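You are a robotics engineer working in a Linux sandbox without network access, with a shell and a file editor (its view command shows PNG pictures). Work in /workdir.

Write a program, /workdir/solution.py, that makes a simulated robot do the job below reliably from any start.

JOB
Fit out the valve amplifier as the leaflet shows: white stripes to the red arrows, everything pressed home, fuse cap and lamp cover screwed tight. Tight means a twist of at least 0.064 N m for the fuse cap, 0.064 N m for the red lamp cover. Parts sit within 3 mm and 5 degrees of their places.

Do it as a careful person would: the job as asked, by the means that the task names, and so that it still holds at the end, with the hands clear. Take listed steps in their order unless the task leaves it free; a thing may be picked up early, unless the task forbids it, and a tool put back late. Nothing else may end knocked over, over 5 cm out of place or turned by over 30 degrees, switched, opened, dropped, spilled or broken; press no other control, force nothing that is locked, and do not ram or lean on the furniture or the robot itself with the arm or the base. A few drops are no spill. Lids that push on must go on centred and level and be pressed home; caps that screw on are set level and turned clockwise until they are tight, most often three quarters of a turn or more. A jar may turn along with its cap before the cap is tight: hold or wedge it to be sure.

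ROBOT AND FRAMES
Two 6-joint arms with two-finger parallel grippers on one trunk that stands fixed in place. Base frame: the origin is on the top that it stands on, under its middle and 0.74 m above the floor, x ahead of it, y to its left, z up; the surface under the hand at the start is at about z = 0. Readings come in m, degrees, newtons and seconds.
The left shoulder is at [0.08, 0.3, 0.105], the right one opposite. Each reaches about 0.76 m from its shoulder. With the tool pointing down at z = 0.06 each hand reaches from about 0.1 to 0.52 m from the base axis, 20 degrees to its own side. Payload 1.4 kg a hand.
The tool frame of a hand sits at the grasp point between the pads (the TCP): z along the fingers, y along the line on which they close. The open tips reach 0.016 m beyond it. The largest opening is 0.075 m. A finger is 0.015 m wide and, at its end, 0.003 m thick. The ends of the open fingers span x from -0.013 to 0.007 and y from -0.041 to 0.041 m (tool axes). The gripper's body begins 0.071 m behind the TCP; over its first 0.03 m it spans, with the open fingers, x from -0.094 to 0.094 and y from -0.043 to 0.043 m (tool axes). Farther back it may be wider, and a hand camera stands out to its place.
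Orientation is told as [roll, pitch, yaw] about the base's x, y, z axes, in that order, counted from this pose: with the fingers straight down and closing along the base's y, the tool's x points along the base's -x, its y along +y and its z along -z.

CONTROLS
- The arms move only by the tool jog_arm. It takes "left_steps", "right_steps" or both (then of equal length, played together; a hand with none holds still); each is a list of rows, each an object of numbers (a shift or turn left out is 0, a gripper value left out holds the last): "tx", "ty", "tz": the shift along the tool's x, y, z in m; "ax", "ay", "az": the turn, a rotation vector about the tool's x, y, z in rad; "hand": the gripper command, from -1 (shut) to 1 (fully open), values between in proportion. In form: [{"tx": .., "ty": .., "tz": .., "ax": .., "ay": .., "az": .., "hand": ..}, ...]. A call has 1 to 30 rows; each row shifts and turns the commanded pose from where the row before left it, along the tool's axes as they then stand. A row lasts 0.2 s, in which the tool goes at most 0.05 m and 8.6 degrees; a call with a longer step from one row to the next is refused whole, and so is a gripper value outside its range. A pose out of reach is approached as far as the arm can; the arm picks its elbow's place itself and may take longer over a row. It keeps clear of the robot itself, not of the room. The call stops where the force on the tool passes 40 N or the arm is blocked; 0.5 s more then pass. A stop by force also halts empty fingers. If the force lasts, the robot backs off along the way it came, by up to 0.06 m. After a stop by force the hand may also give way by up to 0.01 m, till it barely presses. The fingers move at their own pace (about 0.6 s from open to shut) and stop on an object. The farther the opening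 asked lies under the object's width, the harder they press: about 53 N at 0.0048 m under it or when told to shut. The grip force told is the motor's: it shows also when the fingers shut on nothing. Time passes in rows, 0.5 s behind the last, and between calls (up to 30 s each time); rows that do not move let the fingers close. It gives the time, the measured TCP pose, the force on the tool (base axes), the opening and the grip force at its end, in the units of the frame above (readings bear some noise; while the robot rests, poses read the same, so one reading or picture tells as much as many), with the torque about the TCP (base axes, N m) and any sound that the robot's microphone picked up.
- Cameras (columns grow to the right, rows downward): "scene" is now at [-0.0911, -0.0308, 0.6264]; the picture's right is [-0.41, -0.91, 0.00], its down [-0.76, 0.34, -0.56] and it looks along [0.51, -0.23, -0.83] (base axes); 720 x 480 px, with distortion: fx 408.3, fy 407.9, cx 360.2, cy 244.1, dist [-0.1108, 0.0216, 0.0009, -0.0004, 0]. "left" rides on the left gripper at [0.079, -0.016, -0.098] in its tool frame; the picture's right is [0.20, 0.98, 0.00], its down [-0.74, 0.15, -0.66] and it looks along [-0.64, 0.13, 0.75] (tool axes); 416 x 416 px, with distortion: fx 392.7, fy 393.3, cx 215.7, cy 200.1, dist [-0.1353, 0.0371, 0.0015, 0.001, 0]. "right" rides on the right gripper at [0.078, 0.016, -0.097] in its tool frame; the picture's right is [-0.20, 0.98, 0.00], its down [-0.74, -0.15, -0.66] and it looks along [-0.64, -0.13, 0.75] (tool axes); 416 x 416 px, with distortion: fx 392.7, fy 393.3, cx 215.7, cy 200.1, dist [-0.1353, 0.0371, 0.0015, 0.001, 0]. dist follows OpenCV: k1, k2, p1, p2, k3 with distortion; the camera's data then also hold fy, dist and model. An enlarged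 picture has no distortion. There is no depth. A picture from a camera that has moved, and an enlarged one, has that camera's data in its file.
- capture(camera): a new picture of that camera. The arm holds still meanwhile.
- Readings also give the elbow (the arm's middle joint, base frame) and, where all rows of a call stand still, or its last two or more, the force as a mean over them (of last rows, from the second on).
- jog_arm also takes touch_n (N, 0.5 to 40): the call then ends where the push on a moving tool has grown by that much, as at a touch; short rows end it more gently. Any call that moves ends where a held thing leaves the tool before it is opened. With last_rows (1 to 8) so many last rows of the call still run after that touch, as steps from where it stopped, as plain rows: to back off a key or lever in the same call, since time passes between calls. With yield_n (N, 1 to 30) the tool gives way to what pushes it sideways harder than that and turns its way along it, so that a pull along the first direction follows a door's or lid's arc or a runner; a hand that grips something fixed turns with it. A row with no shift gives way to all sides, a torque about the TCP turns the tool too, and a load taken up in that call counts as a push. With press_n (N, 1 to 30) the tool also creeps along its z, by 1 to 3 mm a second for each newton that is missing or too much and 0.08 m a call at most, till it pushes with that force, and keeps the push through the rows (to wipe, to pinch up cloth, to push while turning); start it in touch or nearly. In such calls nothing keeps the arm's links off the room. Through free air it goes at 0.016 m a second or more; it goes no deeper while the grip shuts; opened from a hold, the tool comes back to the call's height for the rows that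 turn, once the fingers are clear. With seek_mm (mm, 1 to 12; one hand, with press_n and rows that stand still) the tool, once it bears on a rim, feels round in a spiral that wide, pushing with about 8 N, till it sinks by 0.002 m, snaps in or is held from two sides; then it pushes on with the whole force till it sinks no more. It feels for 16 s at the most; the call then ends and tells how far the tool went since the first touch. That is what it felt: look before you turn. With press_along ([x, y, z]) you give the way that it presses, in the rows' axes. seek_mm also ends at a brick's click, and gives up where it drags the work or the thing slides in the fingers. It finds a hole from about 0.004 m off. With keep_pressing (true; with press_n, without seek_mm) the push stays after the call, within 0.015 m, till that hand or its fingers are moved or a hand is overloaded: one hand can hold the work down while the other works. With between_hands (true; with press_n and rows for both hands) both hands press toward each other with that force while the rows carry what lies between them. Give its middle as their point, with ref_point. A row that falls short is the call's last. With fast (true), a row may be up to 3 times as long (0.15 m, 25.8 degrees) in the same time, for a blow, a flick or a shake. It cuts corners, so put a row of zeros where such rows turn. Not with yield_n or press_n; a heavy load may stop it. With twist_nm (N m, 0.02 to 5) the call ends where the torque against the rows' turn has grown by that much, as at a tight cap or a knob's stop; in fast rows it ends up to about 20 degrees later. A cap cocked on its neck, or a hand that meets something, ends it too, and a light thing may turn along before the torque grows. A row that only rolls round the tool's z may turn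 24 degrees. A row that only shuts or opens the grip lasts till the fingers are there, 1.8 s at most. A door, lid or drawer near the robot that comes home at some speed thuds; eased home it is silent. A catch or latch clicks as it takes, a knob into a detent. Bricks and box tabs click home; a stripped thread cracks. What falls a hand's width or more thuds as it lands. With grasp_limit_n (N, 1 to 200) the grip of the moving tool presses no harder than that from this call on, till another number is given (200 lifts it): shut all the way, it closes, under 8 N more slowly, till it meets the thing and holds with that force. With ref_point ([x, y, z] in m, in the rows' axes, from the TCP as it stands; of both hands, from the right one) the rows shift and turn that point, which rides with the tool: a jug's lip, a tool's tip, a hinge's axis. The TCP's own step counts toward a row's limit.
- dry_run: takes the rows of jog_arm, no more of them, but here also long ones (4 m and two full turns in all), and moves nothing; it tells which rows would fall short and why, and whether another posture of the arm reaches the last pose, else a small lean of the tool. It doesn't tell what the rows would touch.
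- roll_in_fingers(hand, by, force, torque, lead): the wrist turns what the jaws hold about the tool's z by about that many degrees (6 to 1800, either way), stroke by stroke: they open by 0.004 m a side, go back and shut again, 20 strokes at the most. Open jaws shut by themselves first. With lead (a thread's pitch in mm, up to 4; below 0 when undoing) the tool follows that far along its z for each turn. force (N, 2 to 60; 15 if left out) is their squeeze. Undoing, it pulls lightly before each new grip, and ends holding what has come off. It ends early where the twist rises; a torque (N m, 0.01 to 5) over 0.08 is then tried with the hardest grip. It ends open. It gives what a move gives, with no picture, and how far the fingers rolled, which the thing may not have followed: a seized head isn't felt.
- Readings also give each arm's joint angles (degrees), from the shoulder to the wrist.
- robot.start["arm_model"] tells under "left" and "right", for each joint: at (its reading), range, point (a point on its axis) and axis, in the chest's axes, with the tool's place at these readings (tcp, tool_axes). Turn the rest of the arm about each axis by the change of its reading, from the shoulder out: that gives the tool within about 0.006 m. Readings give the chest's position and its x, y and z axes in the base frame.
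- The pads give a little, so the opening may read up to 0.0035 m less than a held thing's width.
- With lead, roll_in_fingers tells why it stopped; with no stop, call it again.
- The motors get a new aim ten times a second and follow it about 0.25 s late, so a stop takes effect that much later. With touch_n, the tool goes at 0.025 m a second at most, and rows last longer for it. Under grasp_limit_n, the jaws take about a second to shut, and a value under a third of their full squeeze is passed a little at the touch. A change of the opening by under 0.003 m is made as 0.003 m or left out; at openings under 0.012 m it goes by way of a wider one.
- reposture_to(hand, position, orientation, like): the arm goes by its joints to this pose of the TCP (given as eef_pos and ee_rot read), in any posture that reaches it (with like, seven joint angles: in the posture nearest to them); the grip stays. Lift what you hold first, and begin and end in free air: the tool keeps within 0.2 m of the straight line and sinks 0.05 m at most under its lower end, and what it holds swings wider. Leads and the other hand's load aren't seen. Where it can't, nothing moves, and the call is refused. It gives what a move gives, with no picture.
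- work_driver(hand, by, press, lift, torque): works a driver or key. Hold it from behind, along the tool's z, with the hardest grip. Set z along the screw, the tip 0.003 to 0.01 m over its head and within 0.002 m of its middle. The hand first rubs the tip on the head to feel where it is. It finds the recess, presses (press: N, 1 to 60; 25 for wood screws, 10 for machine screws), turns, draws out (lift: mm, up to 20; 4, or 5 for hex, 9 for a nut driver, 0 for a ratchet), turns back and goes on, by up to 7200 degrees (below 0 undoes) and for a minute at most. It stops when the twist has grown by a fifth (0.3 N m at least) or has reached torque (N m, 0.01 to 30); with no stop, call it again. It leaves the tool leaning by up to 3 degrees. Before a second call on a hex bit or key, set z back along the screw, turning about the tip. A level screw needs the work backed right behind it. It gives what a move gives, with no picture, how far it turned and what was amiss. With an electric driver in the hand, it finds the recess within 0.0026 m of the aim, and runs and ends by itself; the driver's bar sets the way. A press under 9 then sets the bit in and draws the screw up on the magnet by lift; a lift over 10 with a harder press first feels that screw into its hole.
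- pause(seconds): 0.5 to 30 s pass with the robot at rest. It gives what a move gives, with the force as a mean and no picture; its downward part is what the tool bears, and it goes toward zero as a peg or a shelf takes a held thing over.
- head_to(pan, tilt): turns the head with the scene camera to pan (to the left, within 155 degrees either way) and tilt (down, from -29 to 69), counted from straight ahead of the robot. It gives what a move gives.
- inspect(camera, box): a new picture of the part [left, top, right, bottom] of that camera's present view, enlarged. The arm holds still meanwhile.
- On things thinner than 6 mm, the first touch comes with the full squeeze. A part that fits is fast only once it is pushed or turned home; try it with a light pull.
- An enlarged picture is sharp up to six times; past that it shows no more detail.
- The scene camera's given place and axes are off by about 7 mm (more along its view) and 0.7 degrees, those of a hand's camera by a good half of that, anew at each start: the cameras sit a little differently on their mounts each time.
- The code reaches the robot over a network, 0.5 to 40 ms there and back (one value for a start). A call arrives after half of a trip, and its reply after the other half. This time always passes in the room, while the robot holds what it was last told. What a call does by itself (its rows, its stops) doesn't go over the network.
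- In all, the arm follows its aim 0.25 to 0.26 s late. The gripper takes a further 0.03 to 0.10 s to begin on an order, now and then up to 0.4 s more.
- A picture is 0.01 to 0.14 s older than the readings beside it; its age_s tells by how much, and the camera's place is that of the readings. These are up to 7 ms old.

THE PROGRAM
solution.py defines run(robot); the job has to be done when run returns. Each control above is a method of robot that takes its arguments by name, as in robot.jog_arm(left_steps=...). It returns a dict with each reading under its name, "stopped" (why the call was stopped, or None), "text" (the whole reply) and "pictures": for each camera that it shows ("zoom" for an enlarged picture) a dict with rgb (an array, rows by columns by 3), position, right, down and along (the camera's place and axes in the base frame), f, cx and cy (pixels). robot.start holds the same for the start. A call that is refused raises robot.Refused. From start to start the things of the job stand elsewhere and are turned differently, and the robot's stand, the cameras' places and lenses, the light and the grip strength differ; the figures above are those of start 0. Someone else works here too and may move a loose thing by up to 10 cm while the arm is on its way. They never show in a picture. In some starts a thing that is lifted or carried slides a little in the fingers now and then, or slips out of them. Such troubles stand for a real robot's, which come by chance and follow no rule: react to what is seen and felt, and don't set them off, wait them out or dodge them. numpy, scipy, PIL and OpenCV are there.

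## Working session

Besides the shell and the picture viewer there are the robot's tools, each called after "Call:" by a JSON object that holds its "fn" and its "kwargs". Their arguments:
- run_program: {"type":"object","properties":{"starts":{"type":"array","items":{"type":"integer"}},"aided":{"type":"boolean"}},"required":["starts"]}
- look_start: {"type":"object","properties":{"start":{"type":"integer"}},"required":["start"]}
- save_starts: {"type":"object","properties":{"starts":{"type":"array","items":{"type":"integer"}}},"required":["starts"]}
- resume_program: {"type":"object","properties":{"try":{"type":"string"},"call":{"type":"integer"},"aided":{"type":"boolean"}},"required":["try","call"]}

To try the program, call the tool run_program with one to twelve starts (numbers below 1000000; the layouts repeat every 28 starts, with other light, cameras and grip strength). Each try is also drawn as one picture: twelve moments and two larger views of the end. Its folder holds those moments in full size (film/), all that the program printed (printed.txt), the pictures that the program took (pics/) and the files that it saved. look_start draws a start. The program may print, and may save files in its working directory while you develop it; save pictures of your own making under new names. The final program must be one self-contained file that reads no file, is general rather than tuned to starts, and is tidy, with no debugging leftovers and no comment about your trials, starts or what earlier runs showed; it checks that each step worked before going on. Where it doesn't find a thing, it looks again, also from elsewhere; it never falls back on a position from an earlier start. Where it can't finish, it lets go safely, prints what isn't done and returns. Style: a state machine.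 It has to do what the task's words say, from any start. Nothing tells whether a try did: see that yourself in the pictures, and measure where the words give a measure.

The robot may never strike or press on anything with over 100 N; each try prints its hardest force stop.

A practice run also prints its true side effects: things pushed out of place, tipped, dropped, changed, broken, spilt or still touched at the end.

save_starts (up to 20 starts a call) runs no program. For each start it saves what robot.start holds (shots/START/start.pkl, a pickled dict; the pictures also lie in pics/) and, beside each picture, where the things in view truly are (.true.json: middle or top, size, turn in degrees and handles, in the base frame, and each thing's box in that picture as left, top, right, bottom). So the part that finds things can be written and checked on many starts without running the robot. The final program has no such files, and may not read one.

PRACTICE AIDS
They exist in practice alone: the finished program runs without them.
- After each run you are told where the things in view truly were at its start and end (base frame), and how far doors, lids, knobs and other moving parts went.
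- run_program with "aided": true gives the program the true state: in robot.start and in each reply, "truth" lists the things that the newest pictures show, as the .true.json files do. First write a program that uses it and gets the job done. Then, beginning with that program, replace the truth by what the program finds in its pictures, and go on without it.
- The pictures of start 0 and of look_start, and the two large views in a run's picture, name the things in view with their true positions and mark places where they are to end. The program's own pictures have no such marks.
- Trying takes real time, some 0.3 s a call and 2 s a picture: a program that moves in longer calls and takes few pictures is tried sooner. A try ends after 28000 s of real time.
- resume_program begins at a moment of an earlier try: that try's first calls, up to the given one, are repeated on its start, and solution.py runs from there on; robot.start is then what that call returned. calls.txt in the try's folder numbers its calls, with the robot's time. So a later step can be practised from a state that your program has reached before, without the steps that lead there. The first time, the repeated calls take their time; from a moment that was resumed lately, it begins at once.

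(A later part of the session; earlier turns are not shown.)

View /tmp/a.png

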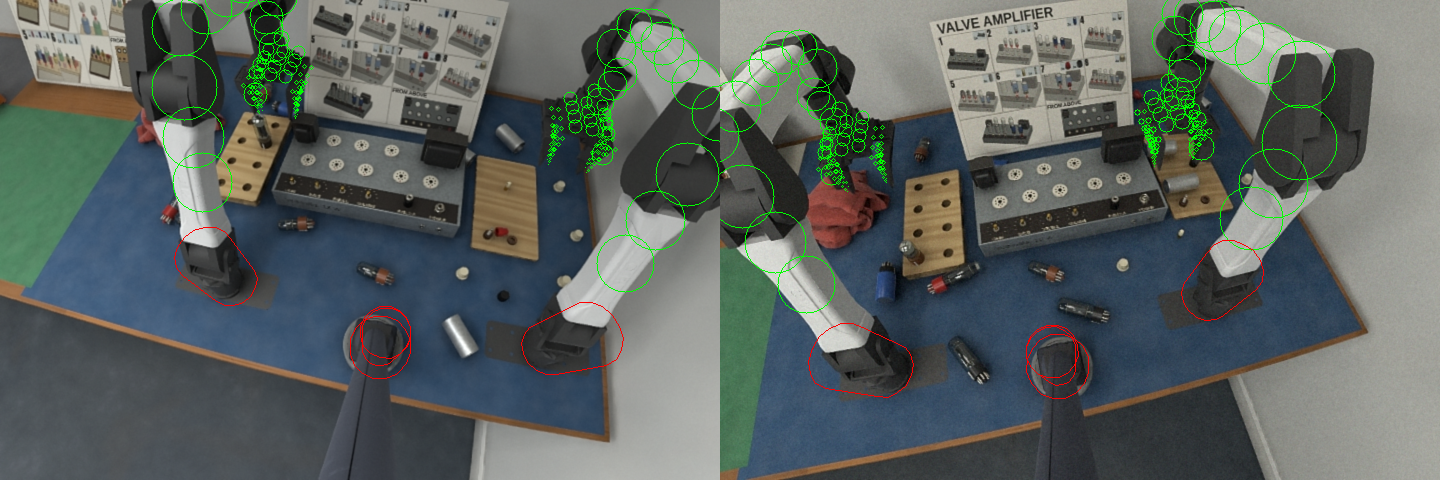

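```bash
cd /workdir; ls; wc -l src/* dev/*.py; cat build.sh
```

```text
build.sh
dev
mont.py
pics
runs
shots
solution.py
src
start0
  168 src/10_geometry.py
  292 src/20_calibration.py
  154 src/30_rig.py
  188 src/40_space.py
   27 dev/e1.py
   30 dev/e2.py
   47 dev/e3.py
   36 dev/e4.py
   39 dev/e5.py
   69 dev/exp.py
   73 dev/kin0.py
  802 dev/sol.py
 1925 total
#!/bin/bash
# build.sh            -> pure solution.py ;  build.sh dev/xxx.py -> dev wrapper as solution.py
cd /workdir; cat src/*.py > dev/sol.py
if [ -n "$1" ]; then cp $1 solution.py; else cp dev/sol.py solution.py; fi
```

```bash
cd /workdir; cat src/10_geometry.py src/20_calibration.py
```

```text
"""Fits out the valve amplifier in the order of its leaflet."""
import itertools
from dataclasses import dataclass, field

import cv2
import numpy as np
from scipy.ndimage import minimum_filter1d
from scipy.sparse.csgraph import dijkstra
from scipy.spatial.transform import Rotation

# ----------------------------------------------------------------------------
# Geometry and kinematics (metres and radians; poses are 4 x 4 matrices)
# ----------------------------------------------------------------------------

DEG = np.pi / 180
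UP = np.array([0.0, 0.0, 1.0])
TOOL_DOWN = np.diag([-1.0, 1.0, -1.0])
SIDES = {"left": 1, "right": -1}
JOINT_LOW = np.array([-148, -88, 2, -88, 2, -118]) * DEG
JOINT_HIGH = np.array([173, 118, 175, 88, 178, 118]) * DEG
SHOULDER_OFFSET, UPPER_ARM, FOREARM, WRIST_DROP = 0.02, 0.264, (0.245, 0.0, 0.06), 0.074
WRIST_TO_TCP = np.array([-0.044, 0.0, -0.1663])


class Trouble(Exception):
    """A step has not worked."""


def axis_turn(axis, angle):
    """Rotation matrices about the x, y or z axis (0, 1, 2) for one angle or an array of them."""
    angle = np.asarray(angle, float)
    i, j = (axis + 1) % 3, (axis + 2) % 3
    turn = np.zeros(angle.shape + (3, 3))
    turn[..., axis, axis] = 1
    turn[..., i, i] = turn[..., j, j] = np.cos(angle)
    turn[..., j, i] = np.sin(angle)
    turn[..., i, j] = -turn[..., j, i]
    return turn


def pose(turn=np.eye(3), place=(0.0, 0.0, 0.0)):
    turn, place = np.asarray(turn), np.asarray(place)
    result = np.zeros(np.broadcast_shapes(turn.shape[:-2], place.shape[:-1]) + (4, 4))
    result[..., :3, :3], result[..., :3, 3], result[..., 3, 3] = turn, place, 1
    return result


def flat_pose(x, y, yaw, z=0.0):
    return pose(axis_turn(2, yaw), (x, y, z))


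def inverse(frame):
    back = np.swapaxes(frame[..., :3, :3], -1, -2)
    return pose(back, -(back @ frame[..., :3, 3:])[..., 0])


def apply(frame, points):
    return np.asarray(points, float) @ np.swapaxes(frame[..., :3, :3], -1, -2) + (
        frame[..., None, :3, 3] if frame.ndim > 2 else frame[:3, 3])


def shifted(frame, shift):
    result = np.array(frame)
    result[..., :3, 3] += shift
    return result


def from_step(step):
    """The pose made by a shift and a rotation vector."""
    return pose(cv2.Rodrigues(np.asarray(step[3:], float))[0], step[:3])


def step_between(start, end):
    """Shift and rotation vector from one pose to another, in the axes of the first."""
    change = inverse(start) @ end
    return np.concatenate([change[..., :3, 3], Rotation.from_matrix(change[..., :3, :3]).as_rotvec()], -1)


def unit(vector):
    return vector / np.maximum(np.linalg.norm(vector, axis=-1, keepdims=True), 1e-12)


def wrap(angle):
    return (angle + np.pi) % (2 * np.pi) - np.pi


def heading(vector):
    return np.arctan2(vector[..., 1], vector[..., 0])


def along_axis(axis, place, hint=UP):
    """A pose whose z is the axis and whose x lies toward the hint."""
    z = unit(np.asarray(axis, float))
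    if abs(z @ unit(np.asarray(hint, float))) > 0.99:
        hint = np.eye(3)[np.argmin(abs(z))]
    x = unit(hint - z * (z @ hint))
    return pose(np.column_stack([x, np.cross(z, x), z]), place)


def arm_root(side):
    return np.array([0.06, 0.3 * SIDES[side], 0.105])


def link_frames(side, joints):
    """Frames of the upper arm, forearm, wrist, wrist's end and tool."""
    sign, q = SIDES[side], np.moveaxis(np.asarray(joints), -1, 0)
    turn = axis_turn(2, -sign * q[0])
    place = arm_root(side) + turn[..., 0] * SHOULDER_OFFSET
    frames = []
    for bend, link in ((q[1], (0, 0, UPPER_ARM)), (q[2] - np.pi / 2, FOREARM), (q[3] - np.pi / 2, (0, 0, -WRIST_DROP))):
        turn = turn @ axis_turn(1, bend)
        frames.append(pose(turn, place))
        place = place + turn @ np.array(link)
    turn = turn @ axis_turn(0, sign * (q[4] - np.pi / 2))
    frames.append(pose(turn, place))
    turn = turn @ axis_turn(2, sign * q[5])
    return frames + [pose(turn @ TOOL_DOWN, place + turn @ WRIST_TO_TCP)]


def tool_pose(side, joints):
    return link_frames(side, joints)[-1]


def joints_for(side, tool):
    """Elbow-up joint angles for tool poses; not a number where the arm is too short."""
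    sign, turn = SIDES[side], tool[..., :3, :3] @ TOOL_DOWN
    wrist = tool[..., :3, 3] - turn @ WRIST_TO_TCP - arm_root(side)
    swing = heading(wrist)
    rest = axis_turn(2, -swing) @ turn
    pitch = np.arctan2(rest[..., 0, 2], rest[..., 2, 2])
    out = np.hypot(wrist[..., 0], wrist[..., 1]) - SHOULDER_OFFSET + WRIST_DROP * np.sin(pitch)
    up = wrist[..., 2] + WRIST_DROP * np.cos(pitch)
    fore = np.linalg.norm(FOREARM)
    cosine = (out ** 2 + up ** 2 - UPPER_ARM ** 2 - fore ** 2) / (2 * UPPER_ARM * fore)
    bend = np.arccos(np.where(abs(cosine) <= 1, cosine, np.nan))
    shoulder = np.arctan2(out, up) - np.arctan2(fore * np.sin(bend), UPPER_ARM + fore * cosine)
    elbow = bend + np.arctan2(FOREARM[2], FOREARM[0])
    return np.stack([-sign * swing, shoulder, elbow, pitch + np.pi - shoulder - elbow,
                     np.pi / 2 - sign * np.arcsin(np.clip(rest[..., 1, 2], -1, 1)),
                     sign * np.arctan2(rest[..., 1, 0], rest[..., 1, 1])], -1)


def joint_margin(joints):
    """How far a posture is from the joints' ends and from the stretched or sideways-locked arm."""
    low = np.maximum(JOINT_LOW, np.array([-148, -88, 30, -88, 12, -118]) * DEG)
    high = np.minimum(JOINT_HIGH, np.array([173, 118, 175, 88, 168, 118]) * DEG)
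    return np.nan_to_num(np.minimum(joints - low, high - joints).min(-1), nan=-1.0)


def gravity_torques(side, joints):
    """Rough torque of the arm's own weight about each joint."""
    upper, fore, wrist, end, tool = link_frames(side, joints)
    places = [frame[:3, 3] for frame in (upper, fore, wrist, end)]
    masses = [(1.3, (places[0] + places[1]) / 2), (1.0, (places[1] + places[2]) / 2),
              (0.8, (places[2] + places[3]) / 2), (0.75, places[3] + 0.07 * tool[:3, 2])]
    axes = [upper[:3, 1]] * 3 + [end[:3, 0] * SIDES[side]]
    torques = np.zeros(6)
    for k, (place, axis) in enumerate(zip(places, axes)):
        lever = sum(mass * (centre - place) for mass, centre in masses[k:])
        torques[k + 1] = 9.81 * (lever[0] * axis[1] - lever[1] * axis[0])
    return torques


def slopes(function, point, size=1e-5):
    """Value and Jacobian of a function, by differences."""
    value = function(point)
    return value, np.stack([(function(point + size * e) - value) / size for e in np.eye(len(point))], -1)


# ----------------------------------------------------------------------------
# Pictures, and the calibration of arms and cameras against the chassis
# ----------------------------------------------------------------------------

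DECK_Z, SOCKET_Z = 0.0555, 0.059
FRONT_SOCKETS = [(-0.002, y) for y in (0.136, 0.074, 0.012, -0.062, -0.124)]
BACK_SOCKETS = [(0.062, y) for y in (0.096, 0.034, -0.032)]
SHAFTS = [(-0.0635, y) for y in (0.150, 0.098, 0.046, -0.006)]
PIN_HOLES = [(0.00875 * np.cos(a), 0.00875 * np.sin(a)) for a in np.arange(22.5, 360, 45) * DEG]
DIAL_DOTS = [(0.017 * np.cos(a), 0.017 * np.sin(a)) for a in np.arange(-120, 121, 30) * DEG]


class Picture:
    """A picture with its lens and the best known pose of its camera."""

    def __init__(self, camera, data):
        self.camera, self.rgb = camera, np.asarray(data["rgb"])
        self.size = np.array(self.rgb.shape[1::-1])
        self.focal = np.array([data["f"], data.get("fy", data["f"])])
        self.centre = np.array([data["cx"], data["cy"]])
        self.distortion = np.asarray(data.get("dist", np.zeros(5)), float)
        left, _, right = np.linalg.svd(np.column_stack([data["right"], data["down"], data["along"]]))
        self.told = pose(left @ right, data["position"])
        self.frame = self.told

    def project(self, points, frame=None):
        """Pixels of points; far outside of the picture for points that the camera cannot see."""
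        frame = self.frame if frame is None else frame
        local = (np.asarray(points) - frame[:3, 3]) @ frame[:3, :3]
        depth = np.maximum(local[..., 2], 1e-4)
        x, y = local[..., 0] / depth, local[..., 1] / depth
        square = x * x + y * y
        if self.distortion.any():
            k1, k2, p1, p2 = self.distortion[:4]
            gain = 1 + np.minimum(square, 2.5) * (k1 + k2 * np.minimum(square, 2.5))
            x, y = (x * gain + 2 * p1 * x * y + p2 * (square + 2 * x * x),
                    y * gain + 2 * p2 * x * y + p1 * (square + 2 * y * y))
        pixels = np.stack([x, y], -1) * self.focal + self.centre
        return np.where(((local[..., 2] > 0.01) & (square < 3))[..., None], pixels, -1e4)

    def rays(self, pixels):
        lens = np.array([[self.focal[0], 0, self.centre[0]], [0, self.focal[1], self.centre[1]], [0, 0, 1]])
        flat = cv2.undistortPointsIter(np.reshape(pixels, (-1, 1, 2)).astype(float), lens, self.distortion,
                                       None, None, (cv2.TERM_CRITERIA_COUNT, 20, 0))[:, 0]
        return np.column_stack([flat, np.ones(len(flat))]) @ self.frame[:3, :3].T

    def on_level(self, pixels, z):
        rays = self.rays(pixels)
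        return self.frame[:3, 3] + rays * (z - self.frame[2, 3]) / rays[:, 2:]

    def holds(self, pixels, border=1):
        return np.all((pixels >= border) & (pixels <= self.size - 1 - border), -1)

    def scale_at(self, point):
        """Metres for each pixel at that point."""
        return np.linalg.norm(point - self.frame[:3, 3], axis=-1) / self.focal[0]


def sample(image, pixels):
    """Image values at an array of pixels, interpolated."""
    flat = pixels.reshape(-1, 2).astype(np.float32)
    width = 1024
    padded = np.resize(flat, (-(-len(flat) // width) * width, 2)).reshape(-1, width, 2)
    values = cv2.remap(image, padded, None, cv2.INTER_LINEAR, borderMode=cv2.BORDER_REPLICATE)
    return values.reshape((-1,) + image.shape[2:])[:len(flat)].reshape(pixels.shape[:-1] + image.shape[2:])


def level_grid(x_range, y_range, z, step):
    x, y = np.meshgrid(np.arange(*x_range, step), np.arange(*y_range, step), indexing="ij")
    return np.stack([x, y, np.full(x.shape, z)], -1)


def peak_of(scores):
    """Best score and its place between the cells, or None where that lies on the border."""
    i, j = np.unravel_index(np.argmax(scores), scores.shape)
    if not (0 < i < scores.shape[0] - 1 and 0 < j < scores.shape[1] - 1):
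        return None
    place = []
    for k, (a, b, c) in ((i, scores[i - 1:i + 2, j]), (j, scores[i, j - 1:j + 2])):
        place.append(k + 0.5 * (a - c) / min(a - 2 * b + c, -1e-9))
    return scores[i, j], np.array(place)


def pattern(half, step, ground, discs):
    """A square drawing of discs, each given as x, y, radius and shade."""
    cells = np.arange(-round(half / step), round(half / step) + 1) * step
    drawing = np.full((len(cells), len(cells)), ground, np.float32)
    for x, y, radius, shade in discs:
        cover = np.clip((radius - np.hypot(cells[:, None] - x, cells - y)) / (1.5 * step) + 0.5, 0, 1)
        drawing += (cover * (shade - drawing)).astype(np.float32)
    return drawing


def find_pattern(picture, grey, frame, centre, drawing, step, reach, least):
    """The pixel at which a flat pattern shows that is expected round a point of the frame."""
    cells = np.arange(-(len(drawing) // 2 + round(reach / step)), len(drawing) // 2 + round(reach / step) + 1) * step
    grid = np.stack(np.broadcast_arrays(cells[:, None], cells, 0.0), -1) + centre
    pixels = picture.project(apply(frame, grid))
    patch = sample(grey, pixels)
    found = peak_of(cv2.matchTemplate(patch, drawing, cv2.TM_CCOEFF_NORMED))
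    if found is None or found[0] < least or patch.std() < 6:
        return None
    pixel = picture.project(apply(frame, centre + np.append(found[1] - round(reach / step), 0) * step))
    return pixel if picture.holds(pixel, 0.6 * step * len(drawing) / 2 / picture.scale_at(apply(frame, centre))) else None


def chassis_marks(picture, chassis, reach=None):
    """Points of the chassis and their pixels: whole sockets and dials within a reach, else single holes and dots."""
    grey = picture.rgb.min(2).astype(np.float32)
    if reach:
        step = 0.0006
        socket = pattern(0.019, step, 0.5, [(0, 0, 0.0158, 1), (0, 0, 0.0042, 0), (-0.004, 0, 0.002, 0)]
                         + [(x, y, 0.0014, 0.1) for x, y in PIN_HOLES])
        dial = cv2.GaussianBlur(pattern(0.019, step, 0, [(x, y, 0.0014, 1) for x, y in DIAL_DOTS]), (0, 0), 1)
        wanted = [((x, y, SOCKET_Z), socket, 0.7) for x, y in FRONT_SOCKETS + BACK_SOCKETS]
        wanted += [((x, y, DECK_Z), dial, 0.45) for x, y in SHAFTS]
    else:
        step, reach = 0.0003, 0.0018
        hole = cv2.GaussianBlur(pattern(0.0027, step, 1, [(0, 0, 0.0014, 0)]), (0, 0), 1)
        dot = cv2.GaussianBlur(pattern(0.003, step, 0, [(0, 0, 0.001, 1)]), (0, 0), 1.3)
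        wanted = [((x + u, y + v, SOCKET_Z), hole, 0.8) for x, y in FRONT_SOCKETS + BACK_SOCKETS for u, v in PIN_HOLES]
        wanted += [((x + u, y + v, DECK_Z), dot, 0.8) for x, y in SHAFTS for u, v in DIAL_DOTS]
    points, pixels = [], []
    for centre, drawing, least in wanted:
        place = apply(chassis, centre)
        if unit(picture.frame[:3, 3] - place)[2] > 0.2 and picture.holds(picture.project(place), 0):
            pixel = find_pattern(picture, grey, chassis, np.array(centre), drawing, step, reach, least)
            if pixel is not None:
                points.append(centre)
                pixels.append(pixel)
    return np.reshape(points, (-1, 3)), np.reshape(pixels, (-1, 2))


class Calibration:
    """A Kalman filter over the chassis' pose, the cameras' mounts and the errors of the joints.

    Each camera also has a passing error that is forgotten as its joints move on, so that
    the latest look at the chassis counts most while the arm stays near that posture.
    """

    PASSING = {"scene": np.array([3e-4] * 3 + [0.03 * DEG] * 3), "arm": np.array([0.1, 0.06, 0.06, 0.12, 0.14, 0.1]) * DEG}
    MOUNT_SPREAD = [0.003, 0.003, 0.008] + [0.35 * DEG] * 3

    def __init__(self, start):
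        blocks = {"chassis": ([0, 0, 0], [0.02, 0.02, 0.05]),
                  "scene mount": ([0] * 6, [0.005, 0.005, 0.015] + [0.6 * DEG] * 3),
                  "scene passing": ([0] * 6, self.PASSING["scene"])}
        self.nominal_mount, self.joints, self.play = {}, {}, {}
        for side in SIDES:
            blocks[side + " mount"] = ([0] * 6, self.MOUNT_SPREAD)
            blocks[side + " zero"] = ([0] * 6, np.array([0.7, 0.7, 0.7, 1.5, 1.5, 2.5]) * DEG)
            blocks[side + " flex"] = (np.array([0, 0.03, 0.03, 0.3, 0.3, 0]) * DEG, np.array([0, 0.05, 0.05, 0.3, 0.3, 0]) * DEG)
            blocks[side + " play"] = (np.array([0.12, 0.03, 0.02, 0.02, 0.05, 0.04]) * DEG,
                                      np.array([0.06, 0.02, 0.02, 0.04, 0.05, 0.05]) * DEG)
            blocks[side + " sag"] = (np.array([0, 0, 0, 0.11, 0.15, 0]) * DEG, np.array([0, 0, 0, 0.1, 0.1, 0]) * DEG)
            blocks[side + " passing"] = ([0] * 6, self.PASSING["arm"])
            tool = read_tool(start, side)
            self.nominal_mount[side] = inverse(tool) @ Picture(side, start["pictures"][side]).told
            self.joints[side], self.play[side] = joints_for(side, tool), np.zeros(6)
        ends = np.cumsum([len(mean) for mean, _ in blocks.values()])
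        self.at = {name: np.arange(end - len(blocks[name][0]), end) for name, end in zip(blocks, ends)}
        self.state = np.concatenate([mean for mean, _ in blocks.values()]).astype(float)
        self.covariance = np.diag(np.concatenate([spread for _, spread in blocks.values()]) ** 2 + 1e-14)

    @property
    def chassis(self):
        return flat_pose(*self.state[self.at["chassis"]])

    def forget(self, block, kept, spread):
        index = self.at[block]
        self.state[index] *= kept
        gain = np.ones(len(self.state))
        gain[index] = kept
        self.covariance *= np.outer(gain, gain)
        self.covariance[index, index] += (1 - np.square(kept)) * np.square(spread)

    def place_chassis(self, x, y, yaw):
        self.forget("chassis", 0.0, [0.015, 0.015, 0.04])
        self.state[self.at["chassis"]] = x, y, yaw

    def head_moved(self):
        self.forget("scene passing", 0.0, self.PASSING["scene"])

    def arm_moved(self, side, joints):
        change = joints - self.joints[side]
        self.joints[side] = joints
        self.play[side] = np.clip(self.play[side] - change / (0.15 * DEG), -1, 1)
        self.forget(side + " passing", np.exp(-abs(change) / (12 * DEG)), self.PASSING["arm"])

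    def joint_errors(self, side, torques, state=None):
        state = self.state if state is None else state
        zero, flex, play, sag, passing = (state[self.at[f"{side} {name}"]] for name in ("zero", "flex", "play", "sag", "passing"))
        return zero + flex * torques + play * self.play[side] + sag * np.tanh(torques / 0.1) + passing

    def true_joints(self, side, read):
        return read + self.joint_errors(side, gravity_torques(side, read))

    def read_joints(self, side, true):
        rough = true - self.joint_errors(side, gravity_torques(side, true))
        return true - self.joint_errors(side, gravity_torques(side, rough))

    def mount(self, side, state=None):
        state = self.state if state is None else state
        return self.nominal_mount[side] @ from_step(state[self.at[side + " mount"]])

    def camera_model(self, picture):
        """The camera's true pose as a function of the filter's state."""
        side = picture.camera
        if side == "scene":
            return lambda state: picture.told @ from_step(state[self.at["scene mount"]] + state[self.at["scene passing"]])
        read = joints_for(side, picture.told @ inverse(self.nominal_mount[side]))
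        torques = gravity_torques(side, read)
        return lambda state: tool_pose(side, read + self.joint_errors(side, torques, state)) @ self.mount(side, state)

    def locate(self, picture):
        picture.frame = self.camera_model(picture)(self.state)

    def fitted(self, picture, points, pixels, noise):
        """State, covariance and pixel misses after taking in where points of the chassis show."""
        camera = self.camera_model(picture)
        used = np.concatenate([index for name, index in self.at.items() if name.startswith((picture.camera, "chassis"))])
        state, weights = self.state.copy(), np.ones(len(points))

        def seen_from(values):
            trial = state.copy()
            trial[used] = values
            return inverse(flat_pose(*trial[self.at["chassis"]])) @ camera(trial)

        for turn in range(4):
            frame = seen_from(state[used])
            if turn < 2:
                moves = np.zeros((6, len(state)))
                moves[:, used] = step_between(frame, np.array([seen_from(state[used] + 1e-5 * e) for e in np.eye(len(used))])).T / 1e-5
            expected, pixel_slopes = slopes(lambda step: picture.project(points, frame @ from_step(step)), np.zeros(6))
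            misses = np.linalg.norm(pixels - expected, axis=1)
            if turn:
                weights = 1 / (1 + (misses / (2.5 * noise)) ** 2) ** 2
            scale = (np.sqrt(weights) / noise)[:, None]
            rows, triangle = np.linalg.qr((pixel_slopes * scale[..., None]).reshape(-1, 6))
            measure = triangle @ moves
            gain = np.linalg.solve(measure @ self.covariance @ measure.T + np.eye(len(measure)), measure @ self.covariance).T
            state = self.state + gain @ (rows.T @ ((pixels - expected) * scale).ravel() + measure @ (state - self.state))
        covariance = self.covariance - gain @ measure @ self.covariance
        return state, (covariance + covariance.T) / 2, misses

    def take_in(self, picture, reach=None):
        """Refines the calibration from a picture of the chassis; returns how many marks agree."""
        self.locate(picture)
        chassis, count = self.chassis, 0
        scale = picture.scale_at(chassis[:3, 3] + UP * DECK_Z)
        for search in ([reach, 0.004] if reach else []):
            points, pixels = chassis_marks(picture, chassis, search)
            if len(points) < 2:
                break
            state = self.fitted(picture, points, pixels, max(0.0008 / scale, 0.5))[0]
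            picture.frame, chassis = self.camera_model(picture)(state), flat_pose(*state[self.at["chassis"]])
        points, pixels = chassis_marks(picture, chassis)
        if len(points) >= 5:
            noise = max(0.00015 / scale, 0.35)
            state, covariance, misses = self.fitted(picture, points, pixels, noise)
            count = int(np.sum(misses < 2.5 * noise))
            if count >= max(5, 0.6 * len(points)):
                self.state, self.covariance = state, covariance
            else:
                count = 0
        self.locate(picture)
        return count


def read_tool(reply, side):
    turn = Rotation.from_euler("xyz", reply[side + "_ee_rot"], degrees=True).as_matrix()
    return pose(turn @ TOOL_DOWN, reply[side + "_eef_pos"])


def find_chassis(picture):
    """The chassis' x, y and yaw from its eight white sockets in a wide picture, or None."""
    step = 0.003
    grid = level_grid((0.0, 0.8), (-0.8, 0.8), SOCKET_Z, step)
    pixels = picture.project(grid)
    grey = sample(picture.rgb.min(2).astype(np.float32), pixels) * picture.holds(pixels)
    socket = pattern(0.024, step, 0.5, [(0, 0, 0.0158, 1), (0, 0, 0.005, 0.4)])
    match = cv2.matchTemplate(np.pad(grey.astype(np.float32), len(socket) // 2), socket, cv2.TM_CCOEFF_NORMED)
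    match = cv2.dilate(np.clip(np.nan_to_num(match), 0, 1), np.ones((2, 2))) ** 2
    best = (0.0, None)
    for yaw in np.arange(-45, 45.1, 1.5) * DEG:
        offsets = np.round(np.array(FRONT_SOCKETS + BACK_SOCKETS) @ axis_turn(2, yaw)[:2, :2].T / step).astype(int)
        total = sum(np.roll(match, -offset, (0, 1)) for offset in offsets)
        cell = np.unravel_index(np.argmax(total), total.shape)
        best = max(best, (total[cell], (*grid[cell][:2], yaw)), key=lambda entry: entry[0])
    return best[1] if best[0] > 2.5 else None
```

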